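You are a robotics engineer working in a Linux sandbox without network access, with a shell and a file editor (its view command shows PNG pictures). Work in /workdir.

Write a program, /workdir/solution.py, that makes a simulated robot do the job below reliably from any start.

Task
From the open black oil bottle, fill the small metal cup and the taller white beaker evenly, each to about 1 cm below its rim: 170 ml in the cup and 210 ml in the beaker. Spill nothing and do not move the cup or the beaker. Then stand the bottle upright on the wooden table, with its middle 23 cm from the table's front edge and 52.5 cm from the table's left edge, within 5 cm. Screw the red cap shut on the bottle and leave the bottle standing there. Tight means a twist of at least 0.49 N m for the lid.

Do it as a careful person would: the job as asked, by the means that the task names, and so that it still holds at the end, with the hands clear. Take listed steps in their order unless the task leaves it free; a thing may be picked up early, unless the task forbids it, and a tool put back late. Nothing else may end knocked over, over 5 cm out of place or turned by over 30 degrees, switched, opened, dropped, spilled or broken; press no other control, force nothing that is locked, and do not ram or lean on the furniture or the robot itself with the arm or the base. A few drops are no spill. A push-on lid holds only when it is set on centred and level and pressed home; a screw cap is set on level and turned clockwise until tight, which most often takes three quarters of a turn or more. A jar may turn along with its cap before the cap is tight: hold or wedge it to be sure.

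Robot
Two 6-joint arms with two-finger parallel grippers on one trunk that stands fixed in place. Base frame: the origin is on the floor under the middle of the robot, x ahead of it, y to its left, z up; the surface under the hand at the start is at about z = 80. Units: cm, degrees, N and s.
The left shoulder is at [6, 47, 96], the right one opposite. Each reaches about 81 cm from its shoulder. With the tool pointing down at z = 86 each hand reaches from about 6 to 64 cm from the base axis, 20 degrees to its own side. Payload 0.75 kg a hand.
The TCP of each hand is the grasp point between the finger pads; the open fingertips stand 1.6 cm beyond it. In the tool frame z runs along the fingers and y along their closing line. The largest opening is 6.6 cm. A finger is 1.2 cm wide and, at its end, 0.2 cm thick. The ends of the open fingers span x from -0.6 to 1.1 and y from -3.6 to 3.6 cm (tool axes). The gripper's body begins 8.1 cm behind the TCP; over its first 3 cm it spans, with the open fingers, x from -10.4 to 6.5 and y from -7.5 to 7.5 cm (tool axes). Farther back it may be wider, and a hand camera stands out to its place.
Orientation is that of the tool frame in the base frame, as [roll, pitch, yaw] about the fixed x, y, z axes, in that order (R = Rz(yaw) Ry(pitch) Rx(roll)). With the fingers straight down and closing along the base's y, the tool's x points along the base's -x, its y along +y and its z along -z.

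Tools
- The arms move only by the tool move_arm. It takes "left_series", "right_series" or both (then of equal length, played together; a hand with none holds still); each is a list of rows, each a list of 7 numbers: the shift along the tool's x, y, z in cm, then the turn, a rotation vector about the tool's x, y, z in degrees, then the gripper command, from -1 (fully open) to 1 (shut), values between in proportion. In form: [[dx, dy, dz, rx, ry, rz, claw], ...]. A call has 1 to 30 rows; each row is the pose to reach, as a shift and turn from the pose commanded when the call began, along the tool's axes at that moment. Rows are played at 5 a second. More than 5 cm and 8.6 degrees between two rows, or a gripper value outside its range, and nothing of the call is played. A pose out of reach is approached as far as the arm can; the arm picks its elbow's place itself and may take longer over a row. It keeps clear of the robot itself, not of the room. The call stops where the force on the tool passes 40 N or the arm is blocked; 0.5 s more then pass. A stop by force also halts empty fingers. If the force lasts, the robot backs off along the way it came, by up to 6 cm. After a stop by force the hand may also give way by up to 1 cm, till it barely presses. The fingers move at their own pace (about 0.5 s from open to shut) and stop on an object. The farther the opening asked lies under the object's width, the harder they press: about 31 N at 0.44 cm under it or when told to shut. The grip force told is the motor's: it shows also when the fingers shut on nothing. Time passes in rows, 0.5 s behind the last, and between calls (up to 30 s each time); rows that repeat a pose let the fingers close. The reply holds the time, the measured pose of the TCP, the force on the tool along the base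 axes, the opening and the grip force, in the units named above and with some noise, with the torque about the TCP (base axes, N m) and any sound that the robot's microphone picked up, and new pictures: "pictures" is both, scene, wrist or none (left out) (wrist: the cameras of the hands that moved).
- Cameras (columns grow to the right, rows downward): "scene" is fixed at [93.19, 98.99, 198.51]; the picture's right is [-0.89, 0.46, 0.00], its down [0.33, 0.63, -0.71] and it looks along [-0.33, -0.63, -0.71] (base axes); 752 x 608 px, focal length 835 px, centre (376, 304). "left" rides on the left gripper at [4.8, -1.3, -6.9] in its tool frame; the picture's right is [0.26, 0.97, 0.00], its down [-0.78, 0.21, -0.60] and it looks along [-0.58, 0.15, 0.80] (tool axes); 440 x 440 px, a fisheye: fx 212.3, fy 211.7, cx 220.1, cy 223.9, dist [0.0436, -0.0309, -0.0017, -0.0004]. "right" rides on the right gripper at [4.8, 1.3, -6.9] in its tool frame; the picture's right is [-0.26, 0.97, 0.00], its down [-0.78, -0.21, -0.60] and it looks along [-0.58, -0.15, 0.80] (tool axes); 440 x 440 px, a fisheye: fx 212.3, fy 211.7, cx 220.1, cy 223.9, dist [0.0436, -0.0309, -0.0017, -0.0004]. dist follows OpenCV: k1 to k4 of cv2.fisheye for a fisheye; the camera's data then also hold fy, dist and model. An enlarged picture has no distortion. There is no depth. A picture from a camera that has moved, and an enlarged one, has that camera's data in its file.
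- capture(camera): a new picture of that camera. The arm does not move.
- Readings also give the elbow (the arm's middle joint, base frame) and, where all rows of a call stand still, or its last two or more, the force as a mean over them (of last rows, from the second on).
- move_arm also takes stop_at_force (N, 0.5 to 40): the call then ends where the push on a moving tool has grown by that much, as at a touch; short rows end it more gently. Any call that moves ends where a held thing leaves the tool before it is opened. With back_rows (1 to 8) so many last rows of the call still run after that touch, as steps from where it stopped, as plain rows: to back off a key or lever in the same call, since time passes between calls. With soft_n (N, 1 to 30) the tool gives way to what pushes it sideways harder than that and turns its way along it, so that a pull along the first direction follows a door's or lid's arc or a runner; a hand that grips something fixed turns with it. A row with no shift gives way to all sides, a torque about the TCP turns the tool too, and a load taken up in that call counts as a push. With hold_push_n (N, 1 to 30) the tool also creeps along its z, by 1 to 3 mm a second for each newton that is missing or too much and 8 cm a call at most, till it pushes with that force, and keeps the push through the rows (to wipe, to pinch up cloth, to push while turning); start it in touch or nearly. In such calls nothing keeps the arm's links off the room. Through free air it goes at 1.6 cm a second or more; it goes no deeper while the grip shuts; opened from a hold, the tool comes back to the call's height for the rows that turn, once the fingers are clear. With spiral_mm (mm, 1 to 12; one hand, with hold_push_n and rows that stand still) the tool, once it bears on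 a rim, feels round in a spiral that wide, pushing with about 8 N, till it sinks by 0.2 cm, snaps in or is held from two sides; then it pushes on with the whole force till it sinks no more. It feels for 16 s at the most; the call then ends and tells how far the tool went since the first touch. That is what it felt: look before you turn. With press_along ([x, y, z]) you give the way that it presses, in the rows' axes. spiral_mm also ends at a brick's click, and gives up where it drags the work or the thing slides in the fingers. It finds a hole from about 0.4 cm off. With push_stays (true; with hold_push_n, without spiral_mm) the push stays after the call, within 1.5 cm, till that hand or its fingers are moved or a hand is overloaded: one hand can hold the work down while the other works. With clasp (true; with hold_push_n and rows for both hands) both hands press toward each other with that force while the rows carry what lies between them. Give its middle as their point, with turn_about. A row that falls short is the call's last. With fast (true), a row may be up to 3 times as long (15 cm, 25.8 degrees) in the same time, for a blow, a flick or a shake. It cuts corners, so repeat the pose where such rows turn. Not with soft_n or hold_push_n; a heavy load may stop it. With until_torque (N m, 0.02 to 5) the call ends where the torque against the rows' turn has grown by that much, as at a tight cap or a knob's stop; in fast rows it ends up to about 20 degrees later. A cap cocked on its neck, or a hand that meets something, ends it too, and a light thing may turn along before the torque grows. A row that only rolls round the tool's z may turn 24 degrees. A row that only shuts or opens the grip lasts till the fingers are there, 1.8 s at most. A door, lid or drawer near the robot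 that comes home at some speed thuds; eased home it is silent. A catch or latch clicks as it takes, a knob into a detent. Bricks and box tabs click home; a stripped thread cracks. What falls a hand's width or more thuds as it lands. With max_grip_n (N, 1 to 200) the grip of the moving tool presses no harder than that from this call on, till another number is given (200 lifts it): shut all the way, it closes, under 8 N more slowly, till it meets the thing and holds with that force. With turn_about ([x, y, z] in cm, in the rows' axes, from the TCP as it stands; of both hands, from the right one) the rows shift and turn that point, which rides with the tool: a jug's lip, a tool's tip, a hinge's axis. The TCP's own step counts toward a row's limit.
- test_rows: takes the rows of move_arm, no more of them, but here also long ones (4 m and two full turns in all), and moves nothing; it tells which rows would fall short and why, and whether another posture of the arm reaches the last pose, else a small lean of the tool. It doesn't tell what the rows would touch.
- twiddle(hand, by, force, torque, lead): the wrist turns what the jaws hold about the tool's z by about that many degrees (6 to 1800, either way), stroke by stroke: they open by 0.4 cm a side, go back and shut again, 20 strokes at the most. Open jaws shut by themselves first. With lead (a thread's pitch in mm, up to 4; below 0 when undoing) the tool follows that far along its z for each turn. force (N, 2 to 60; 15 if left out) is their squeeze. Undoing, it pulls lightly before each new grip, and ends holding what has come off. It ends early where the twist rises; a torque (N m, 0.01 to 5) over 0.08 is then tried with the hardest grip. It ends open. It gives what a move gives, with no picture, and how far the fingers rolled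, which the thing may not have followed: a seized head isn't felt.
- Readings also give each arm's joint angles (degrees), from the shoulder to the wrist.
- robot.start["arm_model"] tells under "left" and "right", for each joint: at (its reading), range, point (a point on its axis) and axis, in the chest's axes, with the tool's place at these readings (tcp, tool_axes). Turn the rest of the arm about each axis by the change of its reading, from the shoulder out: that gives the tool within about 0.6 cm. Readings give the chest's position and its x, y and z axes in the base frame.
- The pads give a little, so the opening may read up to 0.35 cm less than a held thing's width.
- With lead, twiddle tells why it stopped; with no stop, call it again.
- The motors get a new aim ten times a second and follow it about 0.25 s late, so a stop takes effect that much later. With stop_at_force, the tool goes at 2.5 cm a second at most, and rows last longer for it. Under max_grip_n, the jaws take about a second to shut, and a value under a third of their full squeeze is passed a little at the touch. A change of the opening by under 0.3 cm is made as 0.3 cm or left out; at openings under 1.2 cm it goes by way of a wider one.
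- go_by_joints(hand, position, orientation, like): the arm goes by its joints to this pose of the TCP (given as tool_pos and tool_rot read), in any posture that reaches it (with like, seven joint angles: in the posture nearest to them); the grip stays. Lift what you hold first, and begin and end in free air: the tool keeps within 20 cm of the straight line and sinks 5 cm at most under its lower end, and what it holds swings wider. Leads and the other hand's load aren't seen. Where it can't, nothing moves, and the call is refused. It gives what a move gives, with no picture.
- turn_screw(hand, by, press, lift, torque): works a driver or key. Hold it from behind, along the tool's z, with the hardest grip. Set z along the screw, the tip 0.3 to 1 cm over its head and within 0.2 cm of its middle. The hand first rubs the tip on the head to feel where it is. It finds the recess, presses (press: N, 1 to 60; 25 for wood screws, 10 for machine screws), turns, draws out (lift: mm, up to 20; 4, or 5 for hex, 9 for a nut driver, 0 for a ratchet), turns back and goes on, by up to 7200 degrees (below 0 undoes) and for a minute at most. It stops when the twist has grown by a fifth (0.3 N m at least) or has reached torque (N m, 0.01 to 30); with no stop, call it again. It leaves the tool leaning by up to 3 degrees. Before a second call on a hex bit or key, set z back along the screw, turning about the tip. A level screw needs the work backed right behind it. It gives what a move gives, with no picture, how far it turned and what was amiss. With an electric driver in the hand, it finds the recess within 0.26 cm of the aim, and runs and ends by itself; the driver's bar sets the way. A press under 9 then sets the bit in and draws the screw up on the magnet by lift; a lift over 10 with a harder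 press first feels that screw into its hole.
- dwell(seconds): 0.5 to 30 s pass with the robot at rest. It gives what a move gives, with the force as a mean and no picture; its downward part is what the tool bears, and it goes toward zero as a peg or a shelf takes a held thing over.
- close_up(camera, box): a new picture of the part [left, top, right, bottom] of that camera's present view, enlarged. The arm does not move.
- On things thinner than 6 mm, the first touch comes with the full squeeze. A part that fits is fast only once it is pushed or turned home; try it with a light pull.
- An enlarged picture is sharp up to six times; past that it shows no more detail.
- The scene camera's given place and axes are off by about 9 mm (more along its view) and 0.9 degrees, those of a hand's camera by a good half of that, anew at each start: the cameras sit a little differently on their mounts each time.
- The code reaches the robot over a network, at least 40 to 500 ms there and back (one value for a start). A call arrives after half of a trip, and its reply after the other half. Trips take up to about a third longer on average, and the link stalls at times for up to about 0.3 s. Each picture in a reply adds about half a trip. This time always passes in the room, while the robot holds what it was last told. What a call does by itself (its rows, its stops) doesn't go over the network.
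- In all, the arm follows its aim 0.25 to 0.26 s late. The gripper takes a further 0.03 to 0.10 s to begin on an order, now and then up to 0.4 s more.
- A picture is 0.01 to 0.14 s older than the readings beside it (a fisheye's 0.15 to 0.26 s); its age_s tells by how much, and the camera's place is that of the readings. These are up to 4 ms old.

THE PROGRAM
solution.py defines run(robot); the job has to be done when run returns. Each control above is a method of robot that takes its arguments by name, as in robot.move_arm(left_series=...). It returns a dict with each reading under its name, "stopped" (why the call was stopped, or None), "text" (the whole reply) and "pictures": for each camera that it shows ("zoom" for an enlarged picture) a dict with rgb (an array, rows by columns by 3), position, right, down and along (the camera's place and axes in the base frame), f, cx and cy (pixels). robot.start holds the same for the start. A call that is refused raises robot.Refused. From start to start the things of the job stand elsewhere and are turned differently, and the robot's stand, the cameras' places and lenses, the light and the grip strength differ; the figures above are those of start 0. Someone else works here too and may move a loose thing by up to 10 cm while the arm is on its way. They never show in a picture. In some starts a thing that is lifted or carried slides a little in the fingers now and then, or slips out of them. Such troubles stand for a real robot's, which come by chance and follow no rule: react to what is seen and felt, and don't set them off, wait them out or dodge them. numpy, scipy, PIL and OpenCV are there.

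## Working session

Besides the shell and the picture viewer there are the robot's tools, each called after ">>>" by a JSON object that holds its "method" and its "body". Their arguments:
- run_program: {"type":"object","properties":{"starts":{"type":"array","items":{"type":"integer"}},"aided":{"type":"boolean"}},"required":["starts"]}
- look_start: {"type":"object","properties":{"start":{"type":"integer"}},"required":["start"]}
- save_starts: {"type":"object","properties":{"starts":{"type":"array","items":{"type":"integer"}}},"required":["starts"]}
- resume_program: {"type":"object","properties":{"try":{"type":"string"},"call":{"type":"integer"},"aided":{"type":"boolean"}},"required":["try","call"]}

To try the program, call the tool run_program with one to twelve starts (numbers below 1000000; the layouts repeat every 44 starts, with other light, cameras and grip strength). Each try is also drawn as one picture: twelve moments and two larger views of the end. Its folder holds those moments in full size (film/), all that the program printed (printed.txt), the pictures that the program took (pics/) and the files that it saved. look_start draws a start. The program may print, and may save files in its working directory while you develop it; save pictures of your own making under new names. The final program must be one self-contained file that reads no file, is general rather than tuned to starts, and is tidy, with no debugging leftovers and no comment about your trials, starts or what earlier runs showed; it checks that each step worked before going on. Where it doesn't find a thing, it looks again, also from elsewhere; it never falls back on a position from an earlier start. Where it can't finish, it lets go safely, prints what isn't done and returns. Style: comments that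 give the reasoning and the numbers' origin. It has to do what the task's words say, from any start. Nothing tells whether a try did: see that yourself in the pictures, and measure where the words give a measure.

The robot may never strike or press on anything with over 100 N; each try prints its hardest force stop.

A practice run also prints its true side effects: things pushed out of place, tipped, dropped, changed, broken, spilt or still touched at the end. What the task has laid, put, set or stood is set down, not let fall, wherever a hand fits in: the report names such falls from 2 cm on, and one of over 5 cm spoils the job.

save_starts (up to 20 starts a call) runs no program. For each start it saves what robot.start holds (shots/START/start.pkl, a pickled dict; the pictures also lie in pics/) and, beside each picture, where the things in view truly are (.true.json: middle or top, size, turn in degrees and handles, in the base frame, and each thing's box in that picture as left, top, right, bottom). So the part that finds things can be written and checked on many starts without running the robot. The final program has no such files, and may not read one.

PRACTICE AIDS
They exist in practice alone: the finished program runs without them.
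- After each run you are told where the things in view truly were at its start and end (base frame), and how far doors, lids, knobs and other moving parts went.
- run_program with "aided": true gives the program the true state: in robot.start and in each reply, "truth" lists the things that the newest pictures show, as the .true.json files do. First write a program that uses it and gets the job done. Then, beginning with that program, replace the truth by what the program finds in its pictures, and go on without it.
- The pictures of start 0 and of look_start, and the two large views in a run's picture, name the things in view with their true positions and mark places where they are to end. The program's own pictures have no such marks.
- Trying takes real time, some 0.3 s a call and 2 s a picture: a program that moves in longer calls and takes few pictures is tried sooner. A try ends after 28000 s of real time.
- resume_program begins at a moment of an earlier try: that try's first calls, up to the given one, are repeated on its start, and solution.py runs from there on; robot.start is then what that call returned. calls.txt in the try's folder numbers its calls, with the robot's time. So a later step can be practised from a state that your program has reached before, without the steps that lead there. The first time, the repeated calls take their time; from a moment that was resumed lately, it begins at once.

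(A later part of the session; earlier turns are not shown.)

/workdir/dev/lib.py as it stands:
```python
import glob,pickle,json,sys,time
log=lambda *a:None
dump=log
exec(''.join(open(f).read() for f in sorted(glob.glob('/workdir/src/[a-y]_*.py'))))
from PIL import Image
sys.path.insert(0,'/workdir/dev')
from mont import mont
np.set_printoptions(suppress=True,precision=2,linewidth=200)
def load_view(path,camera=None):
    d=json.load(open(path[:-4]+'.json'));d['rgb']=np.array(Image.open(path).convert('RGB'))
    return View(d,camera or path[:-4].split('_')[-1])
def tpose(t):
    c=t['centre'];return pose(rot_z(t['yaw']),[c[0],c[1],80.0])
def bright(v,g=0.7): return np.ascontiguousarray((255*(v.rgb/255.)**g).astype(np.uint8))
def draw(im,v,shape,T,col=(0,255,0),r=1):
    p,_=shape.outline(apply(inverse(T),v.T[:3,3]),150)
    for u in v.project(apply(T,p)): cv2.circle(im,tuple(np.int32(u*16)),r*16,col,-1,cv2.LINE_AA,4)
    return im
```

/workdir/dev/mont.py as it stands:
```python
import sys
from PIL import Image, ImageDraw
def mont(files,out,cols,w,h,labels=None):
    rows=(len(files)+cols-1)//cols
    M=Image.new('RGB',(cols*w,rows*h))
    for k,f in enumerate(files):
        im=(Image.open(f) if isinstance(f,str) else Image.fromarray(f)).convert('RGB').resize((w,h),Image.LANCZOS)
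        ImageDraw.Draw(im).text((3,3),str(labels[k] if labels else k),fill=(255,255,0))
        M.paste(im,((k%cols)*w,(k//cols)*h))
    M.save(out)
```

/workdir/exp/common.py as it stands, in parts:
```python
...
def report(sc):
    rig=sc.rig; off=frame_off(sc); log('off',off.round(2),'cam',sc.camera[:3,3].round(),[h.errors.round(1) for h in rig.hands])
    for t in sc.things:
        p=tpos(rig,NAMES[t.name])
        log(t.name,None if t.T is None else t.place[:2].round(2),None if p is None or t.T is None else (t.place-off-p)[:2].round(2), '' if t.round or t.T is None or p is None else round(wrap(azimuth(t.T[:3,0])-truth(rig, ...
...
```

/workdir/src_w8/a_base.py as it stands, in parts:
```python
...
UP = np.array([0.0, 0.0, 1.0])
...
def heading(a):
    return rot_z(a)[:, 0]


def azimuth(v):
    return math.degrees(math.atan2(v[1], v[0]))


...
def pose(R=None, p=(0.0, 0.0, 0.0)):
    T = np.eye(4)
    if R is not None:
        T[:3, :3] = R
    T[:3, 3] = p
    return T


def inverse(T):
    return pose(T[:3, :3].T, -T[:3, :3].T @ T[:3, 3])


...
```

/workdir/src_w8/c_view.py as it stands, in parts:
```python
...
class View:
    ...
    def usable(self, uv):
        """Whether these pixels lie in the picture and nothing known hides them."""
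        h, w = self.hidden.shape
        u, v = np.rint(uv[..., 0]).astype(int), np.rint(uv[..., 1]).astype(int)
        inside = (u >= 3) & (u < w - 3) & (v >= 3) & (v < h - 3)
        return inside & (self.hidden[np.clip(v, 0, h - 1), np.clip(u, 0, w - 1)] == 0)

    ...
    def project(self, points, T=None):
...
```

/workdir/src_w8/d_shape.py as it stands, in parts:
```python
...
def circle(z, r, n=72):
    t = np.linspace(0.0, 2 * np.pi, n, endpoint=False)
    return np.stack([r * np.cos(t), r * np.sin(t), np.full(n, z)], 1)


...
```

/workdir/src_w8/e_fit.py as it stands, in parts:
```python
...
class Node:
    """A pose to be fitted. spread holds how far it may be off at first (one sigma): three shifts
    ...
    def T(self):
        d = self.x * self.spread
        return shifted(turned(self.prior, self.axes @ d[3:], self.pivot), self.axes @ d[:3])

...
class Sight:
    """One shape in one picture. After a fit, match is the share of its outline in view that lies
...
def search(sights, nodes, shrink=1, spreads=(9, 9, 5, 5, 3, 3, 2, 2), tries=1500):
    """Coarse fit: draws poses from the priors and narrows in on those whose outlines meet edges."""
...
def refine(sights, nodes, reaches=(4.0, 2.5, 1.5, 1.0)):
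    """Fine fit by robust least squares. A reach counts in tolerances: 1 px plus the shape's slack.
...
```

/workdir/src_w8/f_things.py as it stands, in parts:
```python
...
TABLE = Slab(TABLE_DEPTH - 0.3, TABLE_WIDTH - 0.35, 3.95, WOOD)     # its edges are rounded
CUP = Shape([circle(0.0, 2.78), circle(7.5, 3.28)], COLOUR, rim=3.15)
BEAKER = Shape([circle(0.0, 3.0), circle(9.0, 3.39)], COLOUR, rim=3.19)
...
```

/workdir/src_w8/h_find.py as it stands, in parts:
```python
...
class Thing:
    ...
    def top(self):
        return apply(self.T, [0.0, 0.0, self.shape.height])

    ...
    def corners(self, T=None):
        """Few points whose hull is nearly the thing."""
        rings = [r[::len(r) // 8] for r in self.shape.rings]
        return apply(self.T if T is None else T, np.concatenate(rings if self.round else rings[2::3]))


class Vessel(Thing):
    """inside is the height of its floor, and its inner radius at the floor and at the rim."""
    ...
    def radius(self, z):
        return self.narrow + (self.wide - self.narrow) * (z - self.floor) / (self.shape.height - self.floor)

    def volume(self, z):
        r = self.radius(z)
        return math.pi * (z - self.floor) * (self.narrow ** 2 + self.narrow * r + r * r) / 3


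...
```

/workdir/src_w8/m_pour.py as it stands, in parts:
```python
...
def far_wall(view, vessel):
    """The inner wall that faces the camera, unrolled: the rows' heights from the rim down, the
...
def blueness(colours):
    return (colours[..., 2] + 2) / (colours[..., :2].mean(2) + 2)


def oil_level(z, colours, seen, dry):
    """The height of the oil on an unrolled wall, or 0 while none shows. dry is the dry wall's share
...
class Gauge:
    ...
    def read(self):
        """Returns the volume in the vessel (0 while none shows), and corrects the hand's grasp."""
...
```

```bash
cd /workdir && cat > dev/levels.py <<'EOF'
"""Levels in the last picture of each pour of a run; true vessel places come from the run's report."""
import sys,re,os
exec(open('/workdir/dev/lib.py').read())
def levels(run,start,cup,beaker):
    d=f'/workdir/runs/{run}_start{start}'
    calls=[l.split()[-1] for l in open(d+'/calls.txt')]
    zooms=sorted(glob.glob(d+'/pics/*_zoom.png'),key=lambda p:int(os.path.basename(p).split('_')[0]))
    idx=[i for i,c in enumerate(calls) if c=='close_up']
    assert len(idx)==len(zooms),(len(idx),len(zooms))
    vs=[Vessel('cup',CUP,170.,(0.15,2.67,3.15)),Vessel('beaker',BEAKER,210.,(0.3,2.85,3.19))]
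    for v,p in zip(vs,(cup,beaker)): v.T=pose(None,[*p,80.])
    out={}
    for i,z in zip(idx,zooms):
        if calls[i-1]!='dwell': continue
        best=None
        for v in vs:
            view=load_view(z,'scene'); dist=np.linalg.norm(view.T[:3,3]-v.place)
            s_=1.2 if dist>80 else 4.0
            cam=Node(view.T,(0,0,0.0,s_,s_,s_)) if dist>80 else Node(view.T,(1,1,1,s_,s_,s_))
            if not view.usable(view.project(v.top[None])+0).any() and dist>80: continue
            s=Sight(view,cam,v.shape,Node(v.T),0.03)
            search([s],[cam],6,(17,17,9,9,5,5,3,3,2),2500); search([s],[cam],2,(5,3,3,2),300) if False else None
            refine([s],[cam],(6,4,2.5,1.5,1))
            if best is None or s.match*s.shown>best[0]: best=(s.match*s.shown,v,view)
        m,v,view=best
        zz,c,seen=far_wall(view,v); dry=np.median(blueness(c)[:10][seen[:10]])
        l=oil_level(zz,c,seen,dry)
        uv=view.project(v.corners()); mid=(uv.min(0)+uv.max(0))/2; h=np.ptp(uv,axis=0).max()*0.58
        M=np.array([[110/h,0,110-mid[0]*110/h],[0,110/h,110-mid[1]*110/h]])
        im=cv2.warpAffine(bright(view,0.6),M,(220,220),flags=cv2.INTER_AREA)
        far=azimuth(v.top-view.T[:3,3]); H=v.shape.height-1
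        for a in (-60,-30,0,30,60):
            u=view.project(v.place+H*UP+v.radius(H)*heading(far+a)); u=M@[*u,1]
            cv2.circle(im,tuple(np.int32(u*16)),24,(255,0,255),-1,cv2.LINE_AA,4)
        out[v.name]=(im,v.shape.height-l,v.volume(l),m)
    return out
if __name__=='__main__':
    run=sys.argv[1]; ims=[];labs=[]
    for l in open(f'/workdir/dev/truth_{run}.txt'):
        s,*p=l.split(); p=list(map(float,p)); o=levels(run,s,p[:2],p[2:4])
        print(s,*[f'{n}: {o[n][1]:.2f} cm under rim, {o[n][2]:.0f} ml (fit {o[n][3]:.2f});' if n in o else n+' ?' for n in('cup','beaker')],flush=True)
        for n in('cup','beaker'):
            if n in o: ims.append(o[n][0]);labs.append(f'{s} {n} {o[n][1]:.2f}')
    mont(ims,f'/workdir/dev/levels_{run}.png',6,220,220,labs)
EOF
cat > dev/truth_053.txt <<'EOF'
105285 63.9 -0.5 49.8 -20.7
81503 51.4 -16.9 38.9 -5.2
480669 61.6 -26.0 38.0 -38.2
829137 68.4 -27.9 42.5 -16.7
452083 68.6 -6.3 54.9 -18.8
340903 44.8 -10.7 35.8 -22.4
763728 73.1 -20.6 56.7 -30.4
172210 50.6 -17.5 32.1 -14.4
498392 71.6 -10.3 53.5 -12.3
434635 46.4 -8.2 31.6 -13.2
191872 73.4 -12.5 65.3 -24.7
EOF
python3 dev/levels.py 053
python3 - <<'EOF'
import sys,glob
sys.path.insert(0,'/workdir/dev')
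from mont import mont
S=[l.split()[0] for l in open('/workdir/dev/truth_053.txt')]
mont([sorted(glob.glob(f'/workdir/runs/053_start{s}/film/*.png'))[-1] for s in S],'/workdir/dev/ends_053.png',4,470,380,S)
EOF
```

```text
Traceback (most recent call last):
  File "/workdir/dev/levels.py", line 40, in <module>
    s,*p=l.split(); p=list(map(float,p)); o=levels(run,s,p[:2],p[2:4])
                                            ~~~~~~^^^^^^^^^^^^^^^^^^^^
  File "/workdir/dev/levels.py", line 27, in levels
    l=oil_level(zz,c,seen,dry)
  File "<string>", line 2148, in oil_level
NameError: name 'DBG' is not defined
```

```bash
cd /workdir && sed -i 's/^dump=log/dump=log; DBG={}/' dev/lib.py && python3 dev/levels.py 053
```

```text
105285 cup: 1.07 cm under rim, 163 ml (fit 0.93); beaker: 1.34 cm under rim, 207 ml (fit 0.63);
81503 cup: 1.04 cm under rim, 164 ml (fit 0.57); beaker: 2.99 cm under rim, 157 ml (fit 0.26);
480669 cup: 5.81 cm under rim, 36 ml (fit 0.24); beaker: 1.01 cm under rim, 218 ml (fit 0.66);
829137 cup: 7.50 cm under rim, -3 ml (fit 0.27); beaker: 5.30 cm under rim, 91 ml (fit 0.29);
452083 cup: 7.50 cm under rim, -3 ml (fit 0.24); beaker: 1.10 cm under rim, 215 ml (fit 0.92);
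340903 cup: 7.50 cm under rim, -3 ml (fit 0.24); beaker: 1.34 cm under rim, 207 ml (fit 0.80);
763728 cup: 5.90 cm under rim, 34 ml (fit 0.33); beaker: 1.07 cm under rim, 216 ml (fit 0.96);
172210 cup: 7.50 cm under rim, -3 ml (fit 0.34); beaker: 2.45 cm under rim, 174 ml (fit 0.17);
498392 cup: 7.50 cm under rim, -3 ml (fit 0.29); beaker: 1.16 cm under rim, 213 ml (fit 0.99);
434635 cup: 7.50 cm under rim, -3 ml (fit 0.31); beaker: 1.28 cm under rim, 209 ml (fit 0.96);
191872 cup ? beaker: 9.00 cm under rim, -8 ml (fit 0.39);
```

View /workdir/dev/ends_053.png

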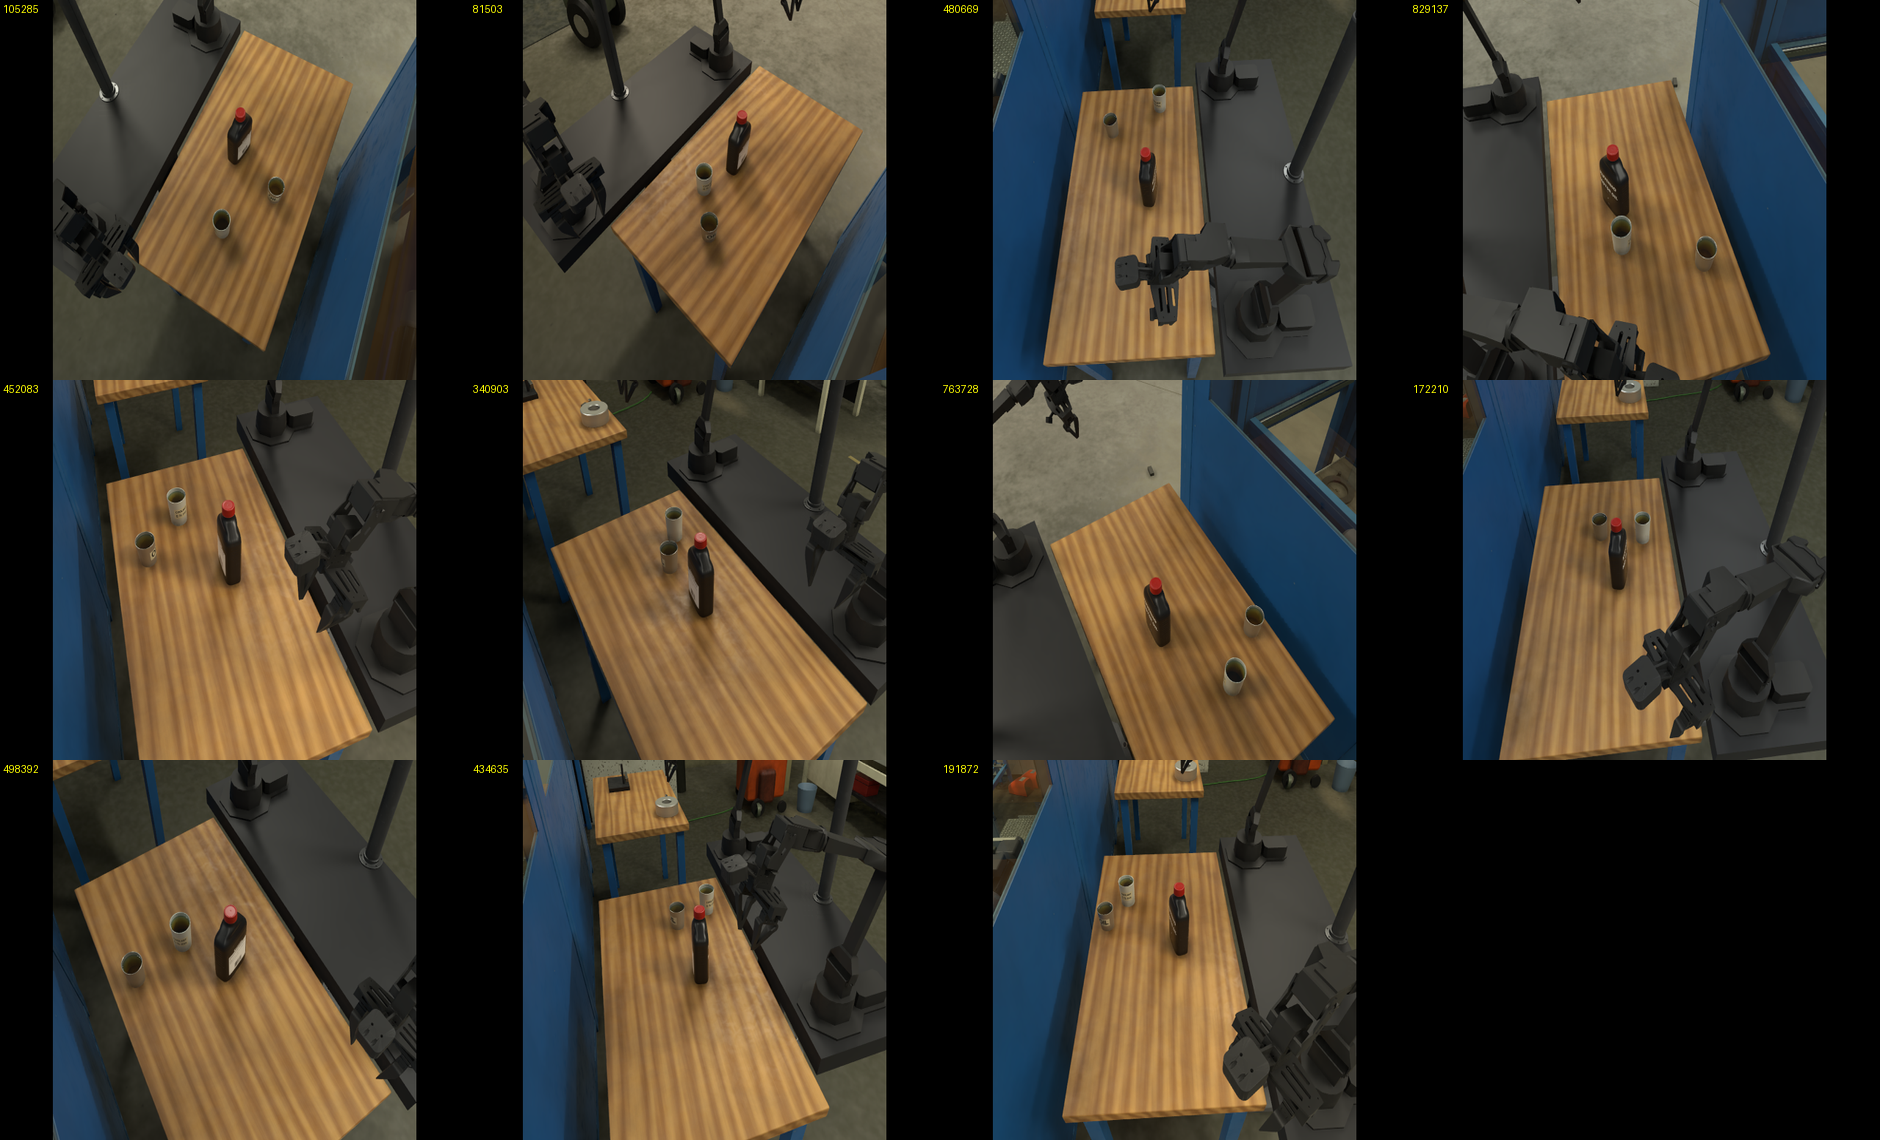

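View /workdir/dev/levels_053.png

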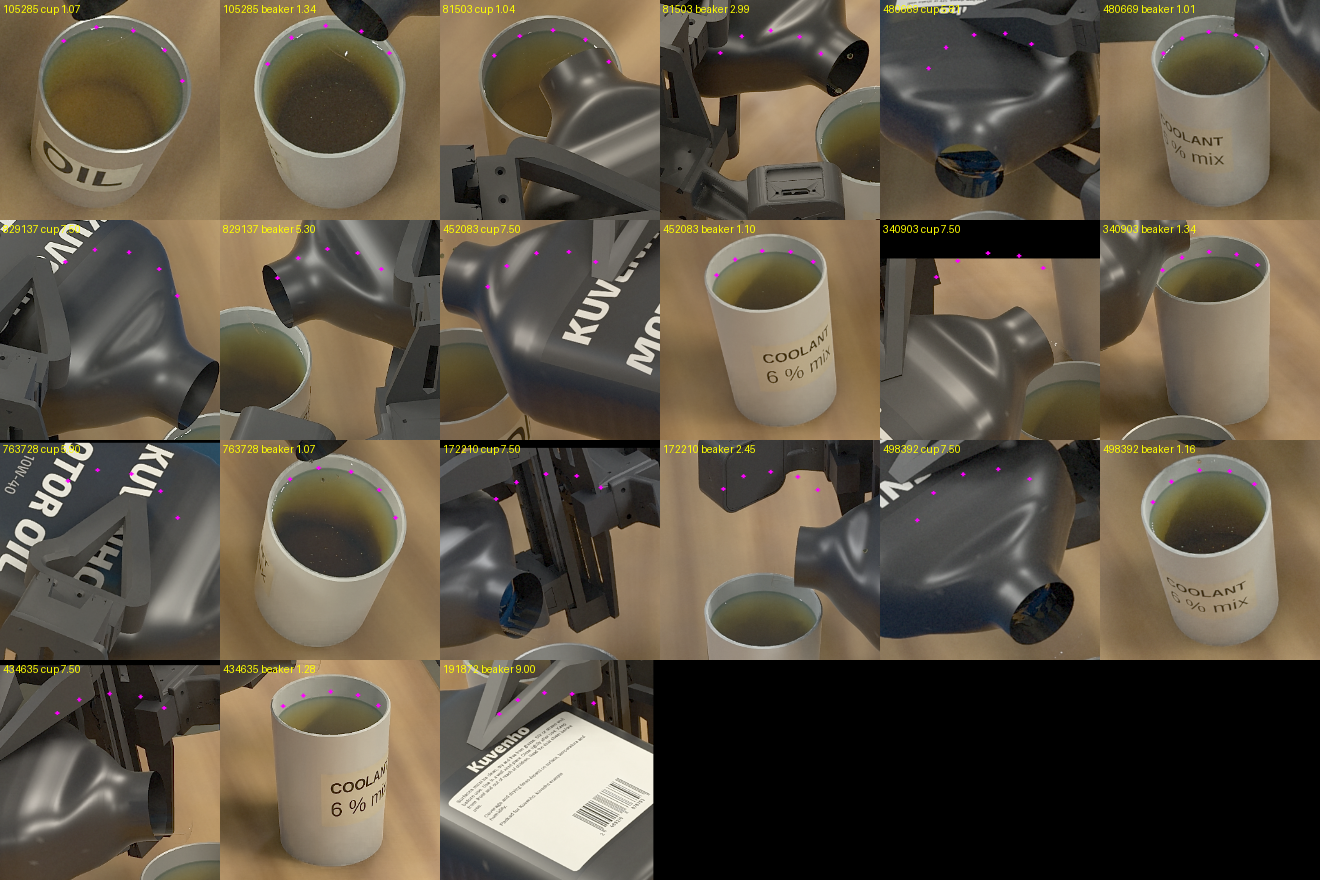

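```bash
cd /workdir && cat > dev/levels.py <<'EOF'
"""Levels in the last picture of each pour of a run; true places come from the run's report."""
import sys,re,os
exec(open('/workdir/dev/lib.py').read())
def levels(run,start,cup,beaker,ty):
    d=f'/workdir/runs/{run}_start{start}'
    calls=[l.split()[-1] for l in open(d+'/calls.txt')]
    num=lambda p:int(os.path.basename(p).split('_')[0])
    zooms=sorted(glob.glob(d+'/pics/*_zoom.png'),key=num)
    idx=[i for i,c in enumerate(calls) if c=='close_up']
    assert len(idx)==len(zooms),(len(idx),len(zooms))
    vs=[Vessel('cup',CUP,170.,(0.15,2.67,3.15)),Vessel('beaker',BEAKER,210.,(0.3,2.85,3.19))]
    for v,p in zip(vs,(cup,beaker)): v.T=pose(None,[*p,80.])
    whole=load_view(sorted(glob.glob(d+'/pics/*_scene.png'),key=num)[-1])
    cam=Node(whole.given,(.55,.55,1.4,.6,.6,.6),axes=whole.given[:3,:3])
    ss=[Sight(whole,cam,TABLE,Node(pose(None,[50,ty,80])),0.1,300)]+[Sight(whole,cam,v.shape,Node(v.T),0.05,60) for v in vs]
    search(ss,[cam],1,(17,17,9,9,5,5,3,3,2,2)); refine(ss,[cam]); C=cam.T
    out={}
    for i,z in zip(idx,zooms):
        if calls[i-1]!='dwell': continue
        best=None
        for v in vs:
            view=load_view(z,'scene'); scene_cam=np.linalg.norm(view.given[:3,3]-whole.given[:3,3])<0.5
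            if scene_cam: view.T=C@inverse(whole.given)@view.given
            if scene_cam and not view.usable(view.project(v.top[None])).any(): continue
            cam=Node(view.T,(0,0,0,.12,.12,.12) if scene_cam else (1,1,1,3,3,3))
            s=Sight(view,cam,v.shape,Node(v.T),0.03)
            search([s],[cam],2 if scene_cam else 6,(9,9,5,5,3,3,2),1500); refine([s],[cam])
            if best is None or s.match*s.shown>best[0]: best=(s.match*s.shown,v,view,scene_cam)
        m,v,view,scene_cam=best
        zz,c,seen=far_wall(view,v); dry=np.median(blueness(c)[:10][seen[:10]])
        l=oil_level(zz,c,seen,dry)
        uv=view.project(v.corners()); mid=(uv.min(0)+uv.max(0))/2; h=np.ptp(uv,axis=0).max()*0.58
        M=np.array([[110/h,0,110-mid[0]*110/h],[0,110/h,110-mid[1]*110/h]])
        im=cv2.warpAffine(bright(view,0.6),M,(220,220),flags=cv2.INTER_AREA)
        far=azimuth(v.top-view.T[:3,3]); H=v.shape.height-1
        for a in (-60,-30,0,30,60):
            u=view.project(v.place+H*UP+v.radius(H)*heading(far+a)); u=M@[*u,1]
            cv2.circle(im,tuple(np.int32(u*16)),24,(255,0,255),-1,cv2.LINE_AA,4)
        out[v.name]=(im,v.shape.height-l,v.volume(l),m,'' if scene_cam else ' hand cam')
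    return out
if __name__=='__main__':
    run=sys.argv[1]; ims=[];labs=[]
    for l in open(f'/workdir/dev/truth_{run}.txt'):
        s,*p=l.split(); p=list(map(float,p)); o=levels(run,s,p[:2],p[2:4],p[4])
        print(s,*[f'{n}: {o[n][1]:.2f} cm under rim, {o[n][2]:.0f} ml (fit {o[n][3]:.2f}{o[n][4]});' if n in o else n+' ?' for n in('cup','beaker')],f'bottle {np.hypot(p[5]-43,p[6]-p[4]):.1f} cm off',flush=True)
        for n in('cup','beaker'):
            if n in o: ims.append(o[n][0]);labs.append(f'{s} {n} {o[n][1]:.2f}')
    mont(ims,f'/workdir/dev/levels_{run}.png',6,220,220,labs)
EOF
cat > dev/truth_053.txt <<'EOF'
105285 63.9 -0.5 49.8 -20.7 7.5 43.3 7.6
81503 51.4 -16.9 38.9 -5.2 12.5 43.0 12.2
480669 61.6 -26.0 38.0 -38.2 2.5 42.9 2.5
829137 68.4 -27.9 42.5 -16.7 -2.5 42.9 -2.6
452083 68.6 -6.3 54.9 -18.8 7.5 42.7 6.3
340903 44.8 -10.7 35.8 -22.4 7.5 43.0 7.7
763728 73.1 -20.6 56.7 -30.4 -2.5 43.6 -2.9
172210 50.6 -17.5 32.1 -14.4 2.5 42.9 2.6
498392 71.6 -10.3 53.5 -12.3 2.5 42.8 2.2
434635 46.4 -8.2 31.6 -13.2 17.5 43.2 17.5
191872 73.4 -12.5 65.3 -24.7 -2.5 43.3 -2.7
EOF
python3 dev/levels.py 053
```

```text
105285 cup: 0.80 cm under rim, 171 ml (fit 0.95); beaker: 0.98 cm under rim, 219 ml (fit 0.88); bottle 0.3 cm off
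81503 cup: 1.04 cm under rim, 164 ml (fit 0.57); beaker: 1.07 cm under rim, 216 ml (fit 0.82); bottle 0.3 cm off
480669 cup: 1.10 cm under rim, 162 ml (fit 0.91); beaker: 1.04 cm under rim, 217 ml (fit 0.87); bottle 0.1 cm off
829137 cup: 0.77 cm under rim, 172 ml (fit 0.74); beaker: 1.13 cm under rim, 214 ml (fit 0.76); bottle 0.1 cm off
452083 cup: 0.83 cm under rim, 171 ml (fit 0.82); beaker: 1.10 cm under rim, 215 ml (fit 0.97); bottle 1.2 cm off
340903 cup: 1.04 cm under rim, 164 ml (fit 0.69); beaker: 1.31 cm under rim, 208 ml (fit 0.77); bottle 0.2 cm off
763728 cup: 0.80 cm under rim, 171 ml (fit 0.85); beaker: 1.07 cm under rim, 216 ml (fit 0.95); bottle 0.7 cm off
172210 cup: 1.01 cm under rim, 165 ml (fit 0.89); beaker: 1.16 cm under rim, 213 ml (fit 0.92); bottle 0.1 cm off
498392 cup: 1.10 cm under rim, 162 ml (fit 0.97); beaker: 1.16 cm under rim, 213 ml (fit 0.99); bottle 0.4 cm off
434635 cup: 0.95 cm under rim, 167 ml (fit 0.91); beaker: 1.28 cm under rim, 209 ml (fit 0.96); bottle 0.2 cm off
191872 cup: 0.98 cm under rim, 166 ml (fit 0.73); beaker: 1.10 cm under rim, 215 ml (fit 0.94); bottle 0.4 cm off
```

View /workdir/dev/levels_053.png

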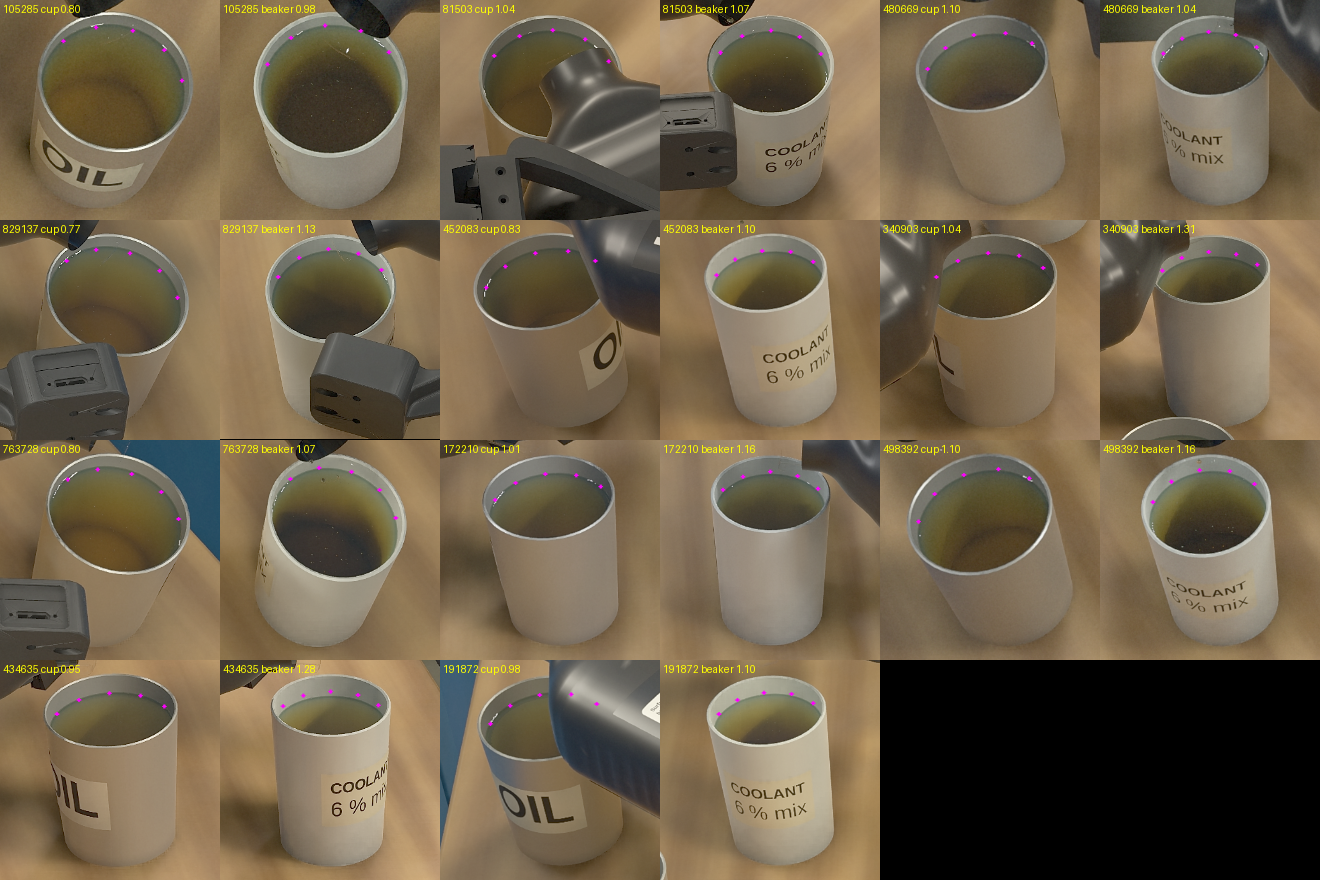

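View /workdir/runs/053_start452083/film.png

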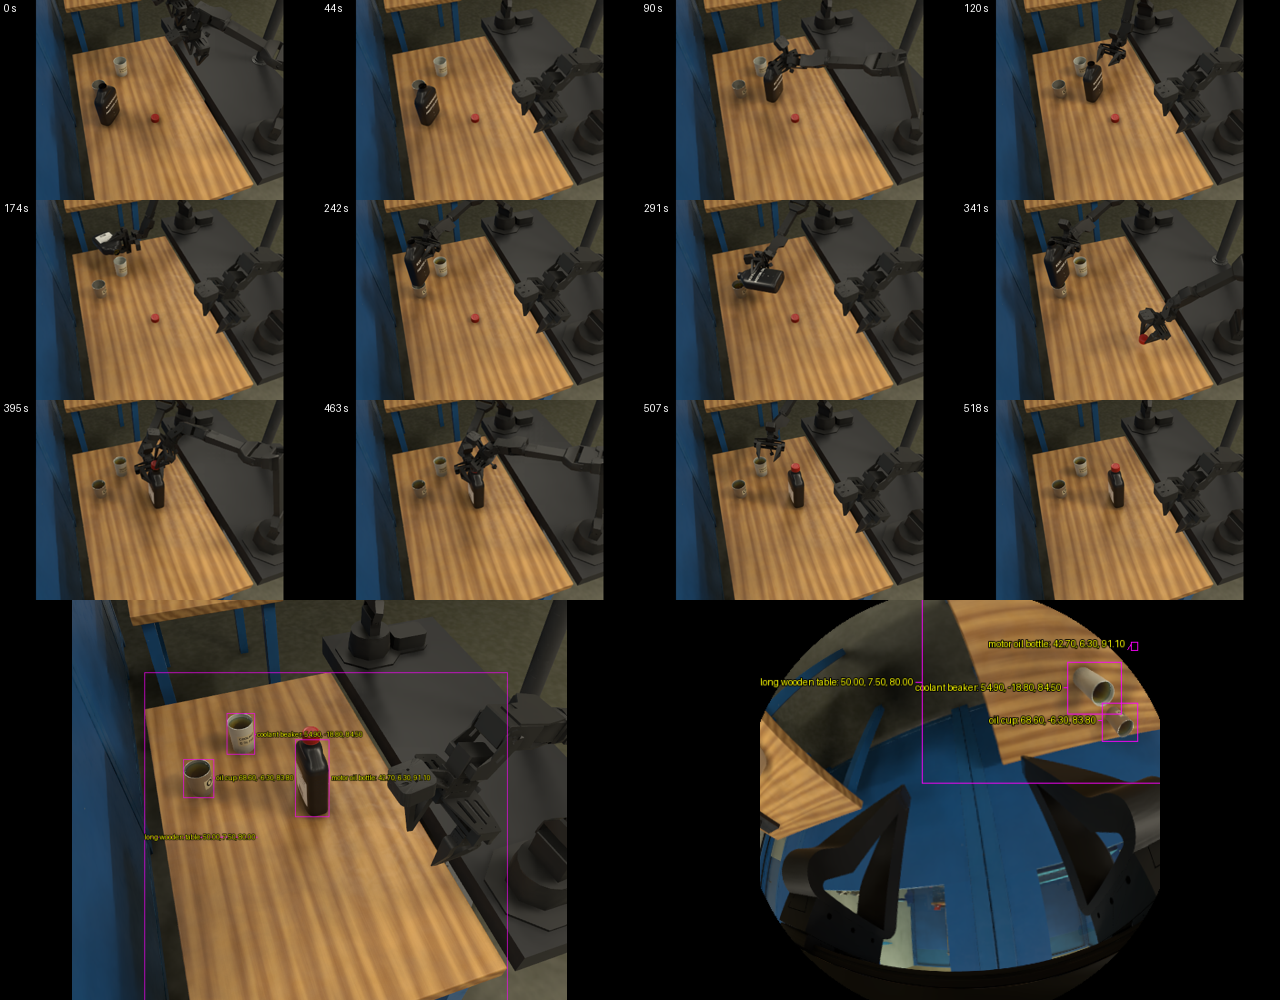

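View /workdir/runs/053_start763728/film.png

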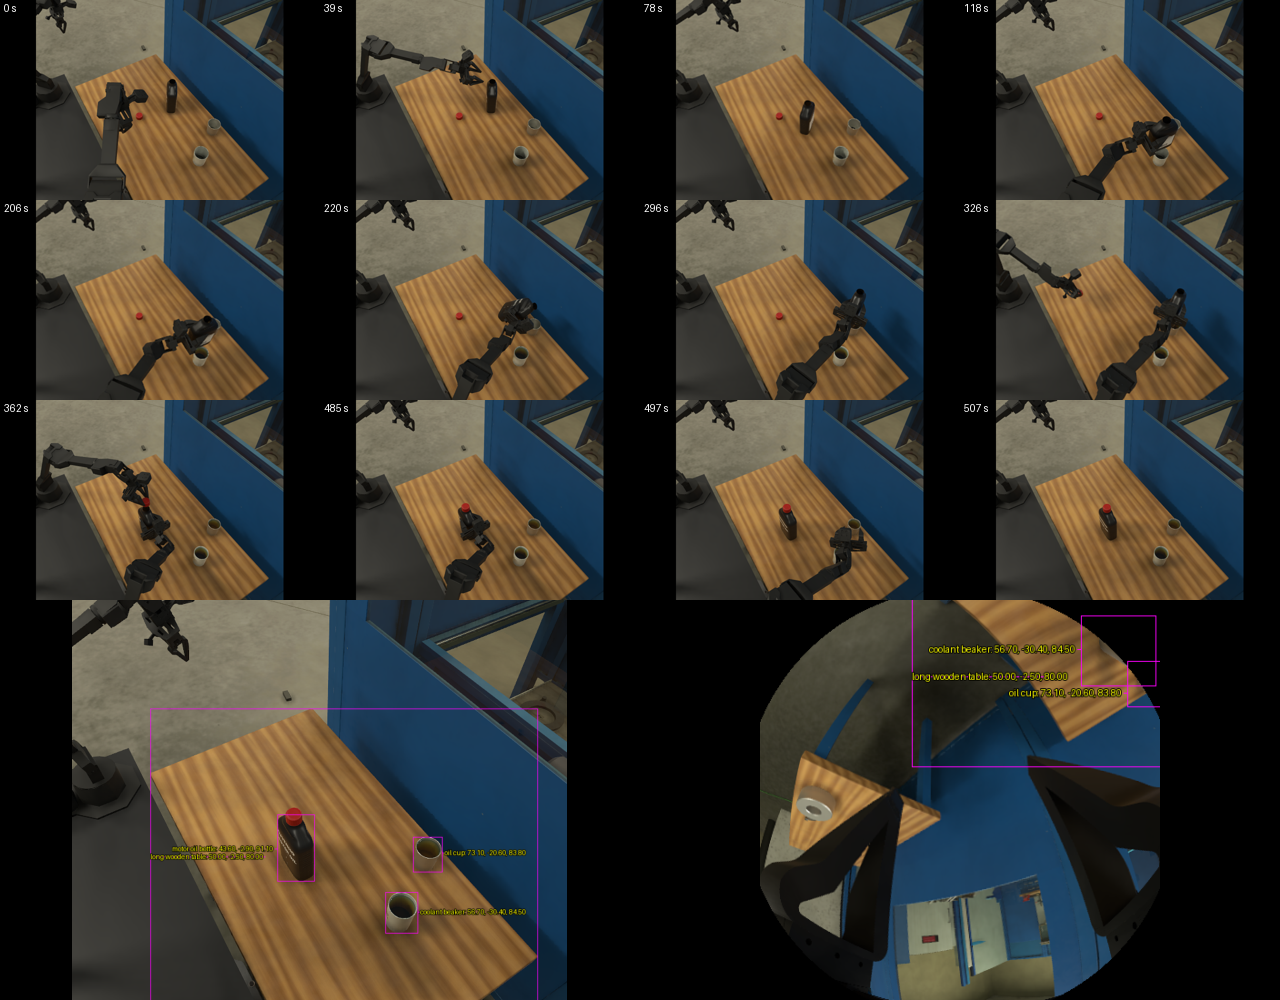

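>>> {"method": "run_program", "body": {"starts": [501762,715141,433566,383239,247825,223805,95318,859507,447624,729440,62019], "aided": false}}

```text
start 501762: the program ran to its end; ended at 478 s after 325 calls; force stops 0; side effects: none; picture: runs/054_start501762/film.png
truly, at the start (base frame, cm): motor oil bottle middle [25.7, -18.1, 91.1], turned -3.0 degrees; oil cup middle [65.8, -23.4, 83.8], turned 141.0 degrees; coolant beaker middle [37.5, -29.1, 84.5], turned 160.0 degrees; long wooden table top [50.0, -12.5, 80.0], turned 90.0 degrees
truly, at the end (base frame, cm): motor oil bottle middle [43.2, -11.3, 91.1], turned 103.0 degrees; oil cup middle [65.8, -23.4, 83.8], turned 141.0 degrees; coolant beaker middle [37.5, -29.1, 84.5], turned 160.0 degrees; long wooden table top [50.0, -12.5, 80.0], turned 90.0 degrees; lid middle [43.2, -11.3, 101.5], turned -121.0 degrees
Cup and beaker are filled, and the bottle stands at its place with the cap tight.

start 715141: the program ran to its end; ended at 454 s after 295 calls; force stops 0; side effects: none; picture: runs/054_start715141/film.png
truly, at the start (base frame, cm): motor oil bottle middle [26.6, 0.9, 91.1], turned 134.0 degrees; oil cup middle [54.9, -1.2, 83.8], turned -71.0 degrees; coolant beaker middle [36.1, -18.9, 84.5], turned 131.0 degrees; long wooden table top [50.0, 2.5, 80.0], turned 90.0 degrees; lid middle [23.8, 13.0, 81.1], turned 90.0 degrees
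truly, at the end (base frame, cm): motor oil bottle middle [43.2, 1.1, 91.1], turned 90.0 degrees; oil cup middle [54.9, -1.2, 83.8], turned -71.0 degrees; coolant beaker middle [36.1, -18.9, 84.5], turned 131.0 degrees; long wooden table top [50.0, 2.5, 80.0], turned 90.0 degrees
Cup and beaker are filled, and the bottle stands at its place with the cap tight.

start 433566: the program ran to its end; ended at 435 s after 287 calls; force stops 0; side effects: none; picture: runs/054_start433566/film.png
truly, at the start (base frame, cm): motor oil bottle middle [50.4, -5.4, 91.1], turned 99.0 degrees; oil cup middle [46.6, -22.6, 83.8], turned -175.0 degrees; coolant beaker middle [31.2, -28.6, 84.5], turned 43.0 degrees; long wooden table top [50.0, 2.5, 80.0], turned 90.0 degrees; lid middle [29.0, 7.4, 81.1], turned 90.0 degrees
truly, at the end (base frame, cm): motor oil bottle middle [43.4, 2.7, 91.1], turned 72.0 degrees; oil cup middle [46.6, -22.6, 83.8], turned -175.0 degrees; coolant beaker middle [31.2, -28.6, 84.5], turned 43.0 degrees; long wooden table top [50.0, 2.5, 80.0], turned 90.0 degrees
Cup and beaker are filled, and the bottle stands at its place with the cap tight.

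start 383239: the program ran to its end; ended at 543 s after 312 calls; force stops 0; side effects: none; picture: runs/054_start383239/film.png
truly, at the start (base frame, cm): motor oil bottle middle [60.3, 3.4, 91.1], turned -166.0 degrees; oil cup middle [72.5, -12.1, 83.8], turned 35.0 degrees; coolant beaker middle [40.2, -11.6, 84.5], turned -45.0 degrees; long wooden table top [50.0, 2.5, 80.0], turned 90.0 degrees; lid middle [41.9, 13.0, 81.1], turned 90.0 degrees
truly, at the end (base frame, cm): motor oil bottle middle [43.2, 2.6, 91.1], turned -173.0 degrees; oil cup middle [72.5, -12.1, 83.8], turned 35.0 degrees; coolant beaker middle [40.2, -11.6, 84.5], turned -45.0 degrees; long wooden table top [50.0, 2.5, 80.0], turned 90.0 degrees
Cup and beaker are filled, and the bottle stands at its place with the cap tight.

start 247825: the program ran to its end; ended at 491 s after 292 calls; force stops 0; side effects: oil bottle is still touched; picture: runs/054_start247825/film.png
truly, at the start (base frame, cm): motor oil bottle middle [27.7, 1.3, 91.1], turned -148.0 degrees; oil cup middle [50.9, -18.5, 83.8], turned 81.0 degrees; coolant beaker middle [33.0, -17.6, 84.5], turned -174.0 degrees; long wooden table top [50.0, 7.5, 80.0], turned 90.0 degrees; lid middle [25.6, 18.0, 81.1], turned 90.0 degrees
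truly, at the end (base frame, cm): motor oil bottle middle [53.4, -19.2, 103.4], turned -105.0 degrees; oil cup middle [50.9, -18.5, 83.8], turned 81.0 degrees; coolant beaker middle [33.0, -17.6, 84.5], turned -174.0 degrees; long wooden table top [50.0, 7.5, 80.0], turned 90.0 degrees
Not done: the cup is not to be seen under the bottle; the job ended there.
Not done: the right hand is not clear: there is no free spot for the bottle.
Not done: the cup holds about 0 ml instead of 168.
Not done: the beaker holds about 0 ml instead of 214.
Not done: the bottle is not seen standing at its place.
Not done: the cap is not seen on the bottle.

start 223805: the program ran to its end; ended at 502 s after 354 calls; force stops 0; side effects: none; picture: runs/054_start223805/film.png
truly, at the start (base frame, cm): motor oil bottle middle [51.0, 5.4, 91.1], turned -38.0 degrees; oil cup middle [58.1, -16.9, 83.8], turned 44.0 degrees; coolant beaker middle [38.0, -3.2, 84.5], turned -40.0 degrees; long wooden table top [50.0, 12.5, 80.0], turned 90.0 degrees; lid middle [29.0, 15.5, 81.1], turned 90.0 degrees
truly, at the end (base frame, cm): motor oil bottle middle [43.4, 12.1, 91.1], turned 96.0 degrees; oil cup middle [58.1, -16.9, 83.8], turned 44.0 degrees; coolant beaker middle [38.0, -3.2, 84.5], turned -40.0 degrees; long wooden table top [50.0, 12.5, 80.0], turned 90.0 degrees; lid middle [43.4, 12.1, 101.5], turned -88.0 degrees
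Cup and beaker are filled, and the bottle stands at its place with the cap tight.

start 95318: the program ran to its end; ended at 667 s after 341 calls; force stops 0; side effects: none; picture: runs/054_start95318/film.png
truly, at the start (base frame, cm): motor oil bottle middle [44.1, 14.9, 91.1], turned -116.0 degrees; oil cup middle [57.9, 4.9, 83.8], turned -128.0 degrees; coolant beaker middle [45.0, -21.2, 84.5], turned -161.0 degrees; long wooden table top [50.0, 7.5, 80.0], turned 90.0 degrees; lid middle [24.9, 18.0, 81.1], turned 90.0 degrees
truly, at the end (base frame, cm): motor oil bottle middle [43.1, 7.5, 91.1], turned -114.0 degrees; oil cup middle [57.9, 4.9, 83.8], turned -128.0 degrees; coolant beaker middle [45.0, -21.2, 84.5], turned -161.0 degrees; long wooden table top [50.0, 7.5, 80.0], turned 90.0 degrees
Cup and beaker are filled, and the bottle stands at its place with the cap tight.

start 859507: the program ran to its end; ended at 465 s after 289 calls; force stops 0; side effects: none; picture: runs/054_start859507/film.png
truly, at the start (base frame, cm): motor oil bottle middle [35.4, -14.1, 91.1], turned 4.0 degrees; oil cup middle [53.3, -13.3, 83.8], turned -116.0 degrees; coolant beaker middle [40.3, -23.2, 84.5], turned -32.0 degrees; long wooden table top [50.0, 2.5, 80.0], turned 90.0 degrees
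truly, at the end (base frame, cm): motor oil bottle middle [42.5, 2.5, 91.1], turned 38.0 degrees; oil cup middle [53.3, -13.3, 83.8], turned -116.0 degrees; coolant beaker middle [40.3, -23.2, 84.5], turned -32.0 degrees; long wooden table top [50.0, 2.5, 80.0], turned 90.0 degrees
Cup and beaker are filled, and the bottle stands at its place with the cap tight.

start 447624: the program ran to its end; ended at 449 s after 309 calls; force stops 0; side effects: none; picture: runs/054_start447624/film.png
truly, at the start (base frame, cm): motor oil bottle middle [32.3, -18.6, 91.1], turned -106.0 degrees; oil cup middle [59.5, -18.6, 83.8], turned -126.0 degrees; coolant beaker middle [37.2, -37.4, 84.5], turned -92.0 degrees; long wooden table top [55.0, 2.5, 80.0], turned 90.0 degrees
truly, at the end (base frame, cm): motor oil bottle middle [48.2, 2.1, 91.1], turned -106.0 degrees; oil cup middle [59.5, -18.6, 83.8], turned -126.0 degrees; coolant beaker middle [37.2, -37.4, 84.5], turned -92.0 degrees; long wooden table top [55.0, 2.5, 80.0], turned 90.0 degrees
Cup and beaker are filled, and the bottle stands at its place with the cap tight.

start 729440: the program ran to its end; ended at 336 s after 245 calls; force stops 0; side effects: none; picture: runs/054_start729440/film.png
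truly, at the start (base frame, cm): motor oil bottle middle [33.6, 17.2, 91.1], turned -63.0 degrees; oil cup middle [51.9, -6.8, 83.8], turned -42.0 degrees; coolant beaker middle [32.5, -20.2, 84.5], turned 22.0 degrees; long wooden table top [50.0, 7.5, 80.0], turned 90.0 degrees; lid middle [22.1, 18.0, 81.1], turned 90.0 degrees
truly, at the end (base frame, cm): motor oil bottle middle [42.8, 7.9, 91.1], turned -103.0 degrees; oil cup middle [51.9, -6.8, 83.8], turned -42.0 degrees; coolant beaker middle [32.5, -20.2, 84.5], turned 22.0 degrees; long wooden table top [50.0, 7.5, 80.0], turned 90.0 degrees
Not done: the left hand can't both take the cap and screw it on; the job ended there.
Not done: the cap is not seen on the bottle.

start 62019: the program ran to its end; ended at 410 s after 303 calls; force stops 0; side effects: none; picture: runs/054_start62019/film.png
truly, at the start (base frame, cm): motor oil bottle middle [33.0, -5.4, 91.1], turned -175.0 degrees; oil cup middle [48.1, -3.3, 83.8], turned 98.0 degrees; coolant beaker middle [53.8, -18.7, 84.5], turned -96.0 degrees; long wooden table top [50.0, 7.5, 80.0], turned 90.0 degrees; lid middle [29.0, 8.7, 81.1], turned 90.0 degrees
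truly, at the end (base frame, cm): motor oil bottle middle [43.0, 7.2, 91.1], turned -97.0 degrees; oil cup middle [48.1, -3.3, 83.8], turned 98.0 degrees; coolant beaker middle [53.8, -18.7, 84.5], turned -96.0 degrees; long wooden table top [50.0, 7.5, 80.0], turned 90.0 degrees
Cup and beaker are filled, and the bottle stands at its place with the cap tight.
```

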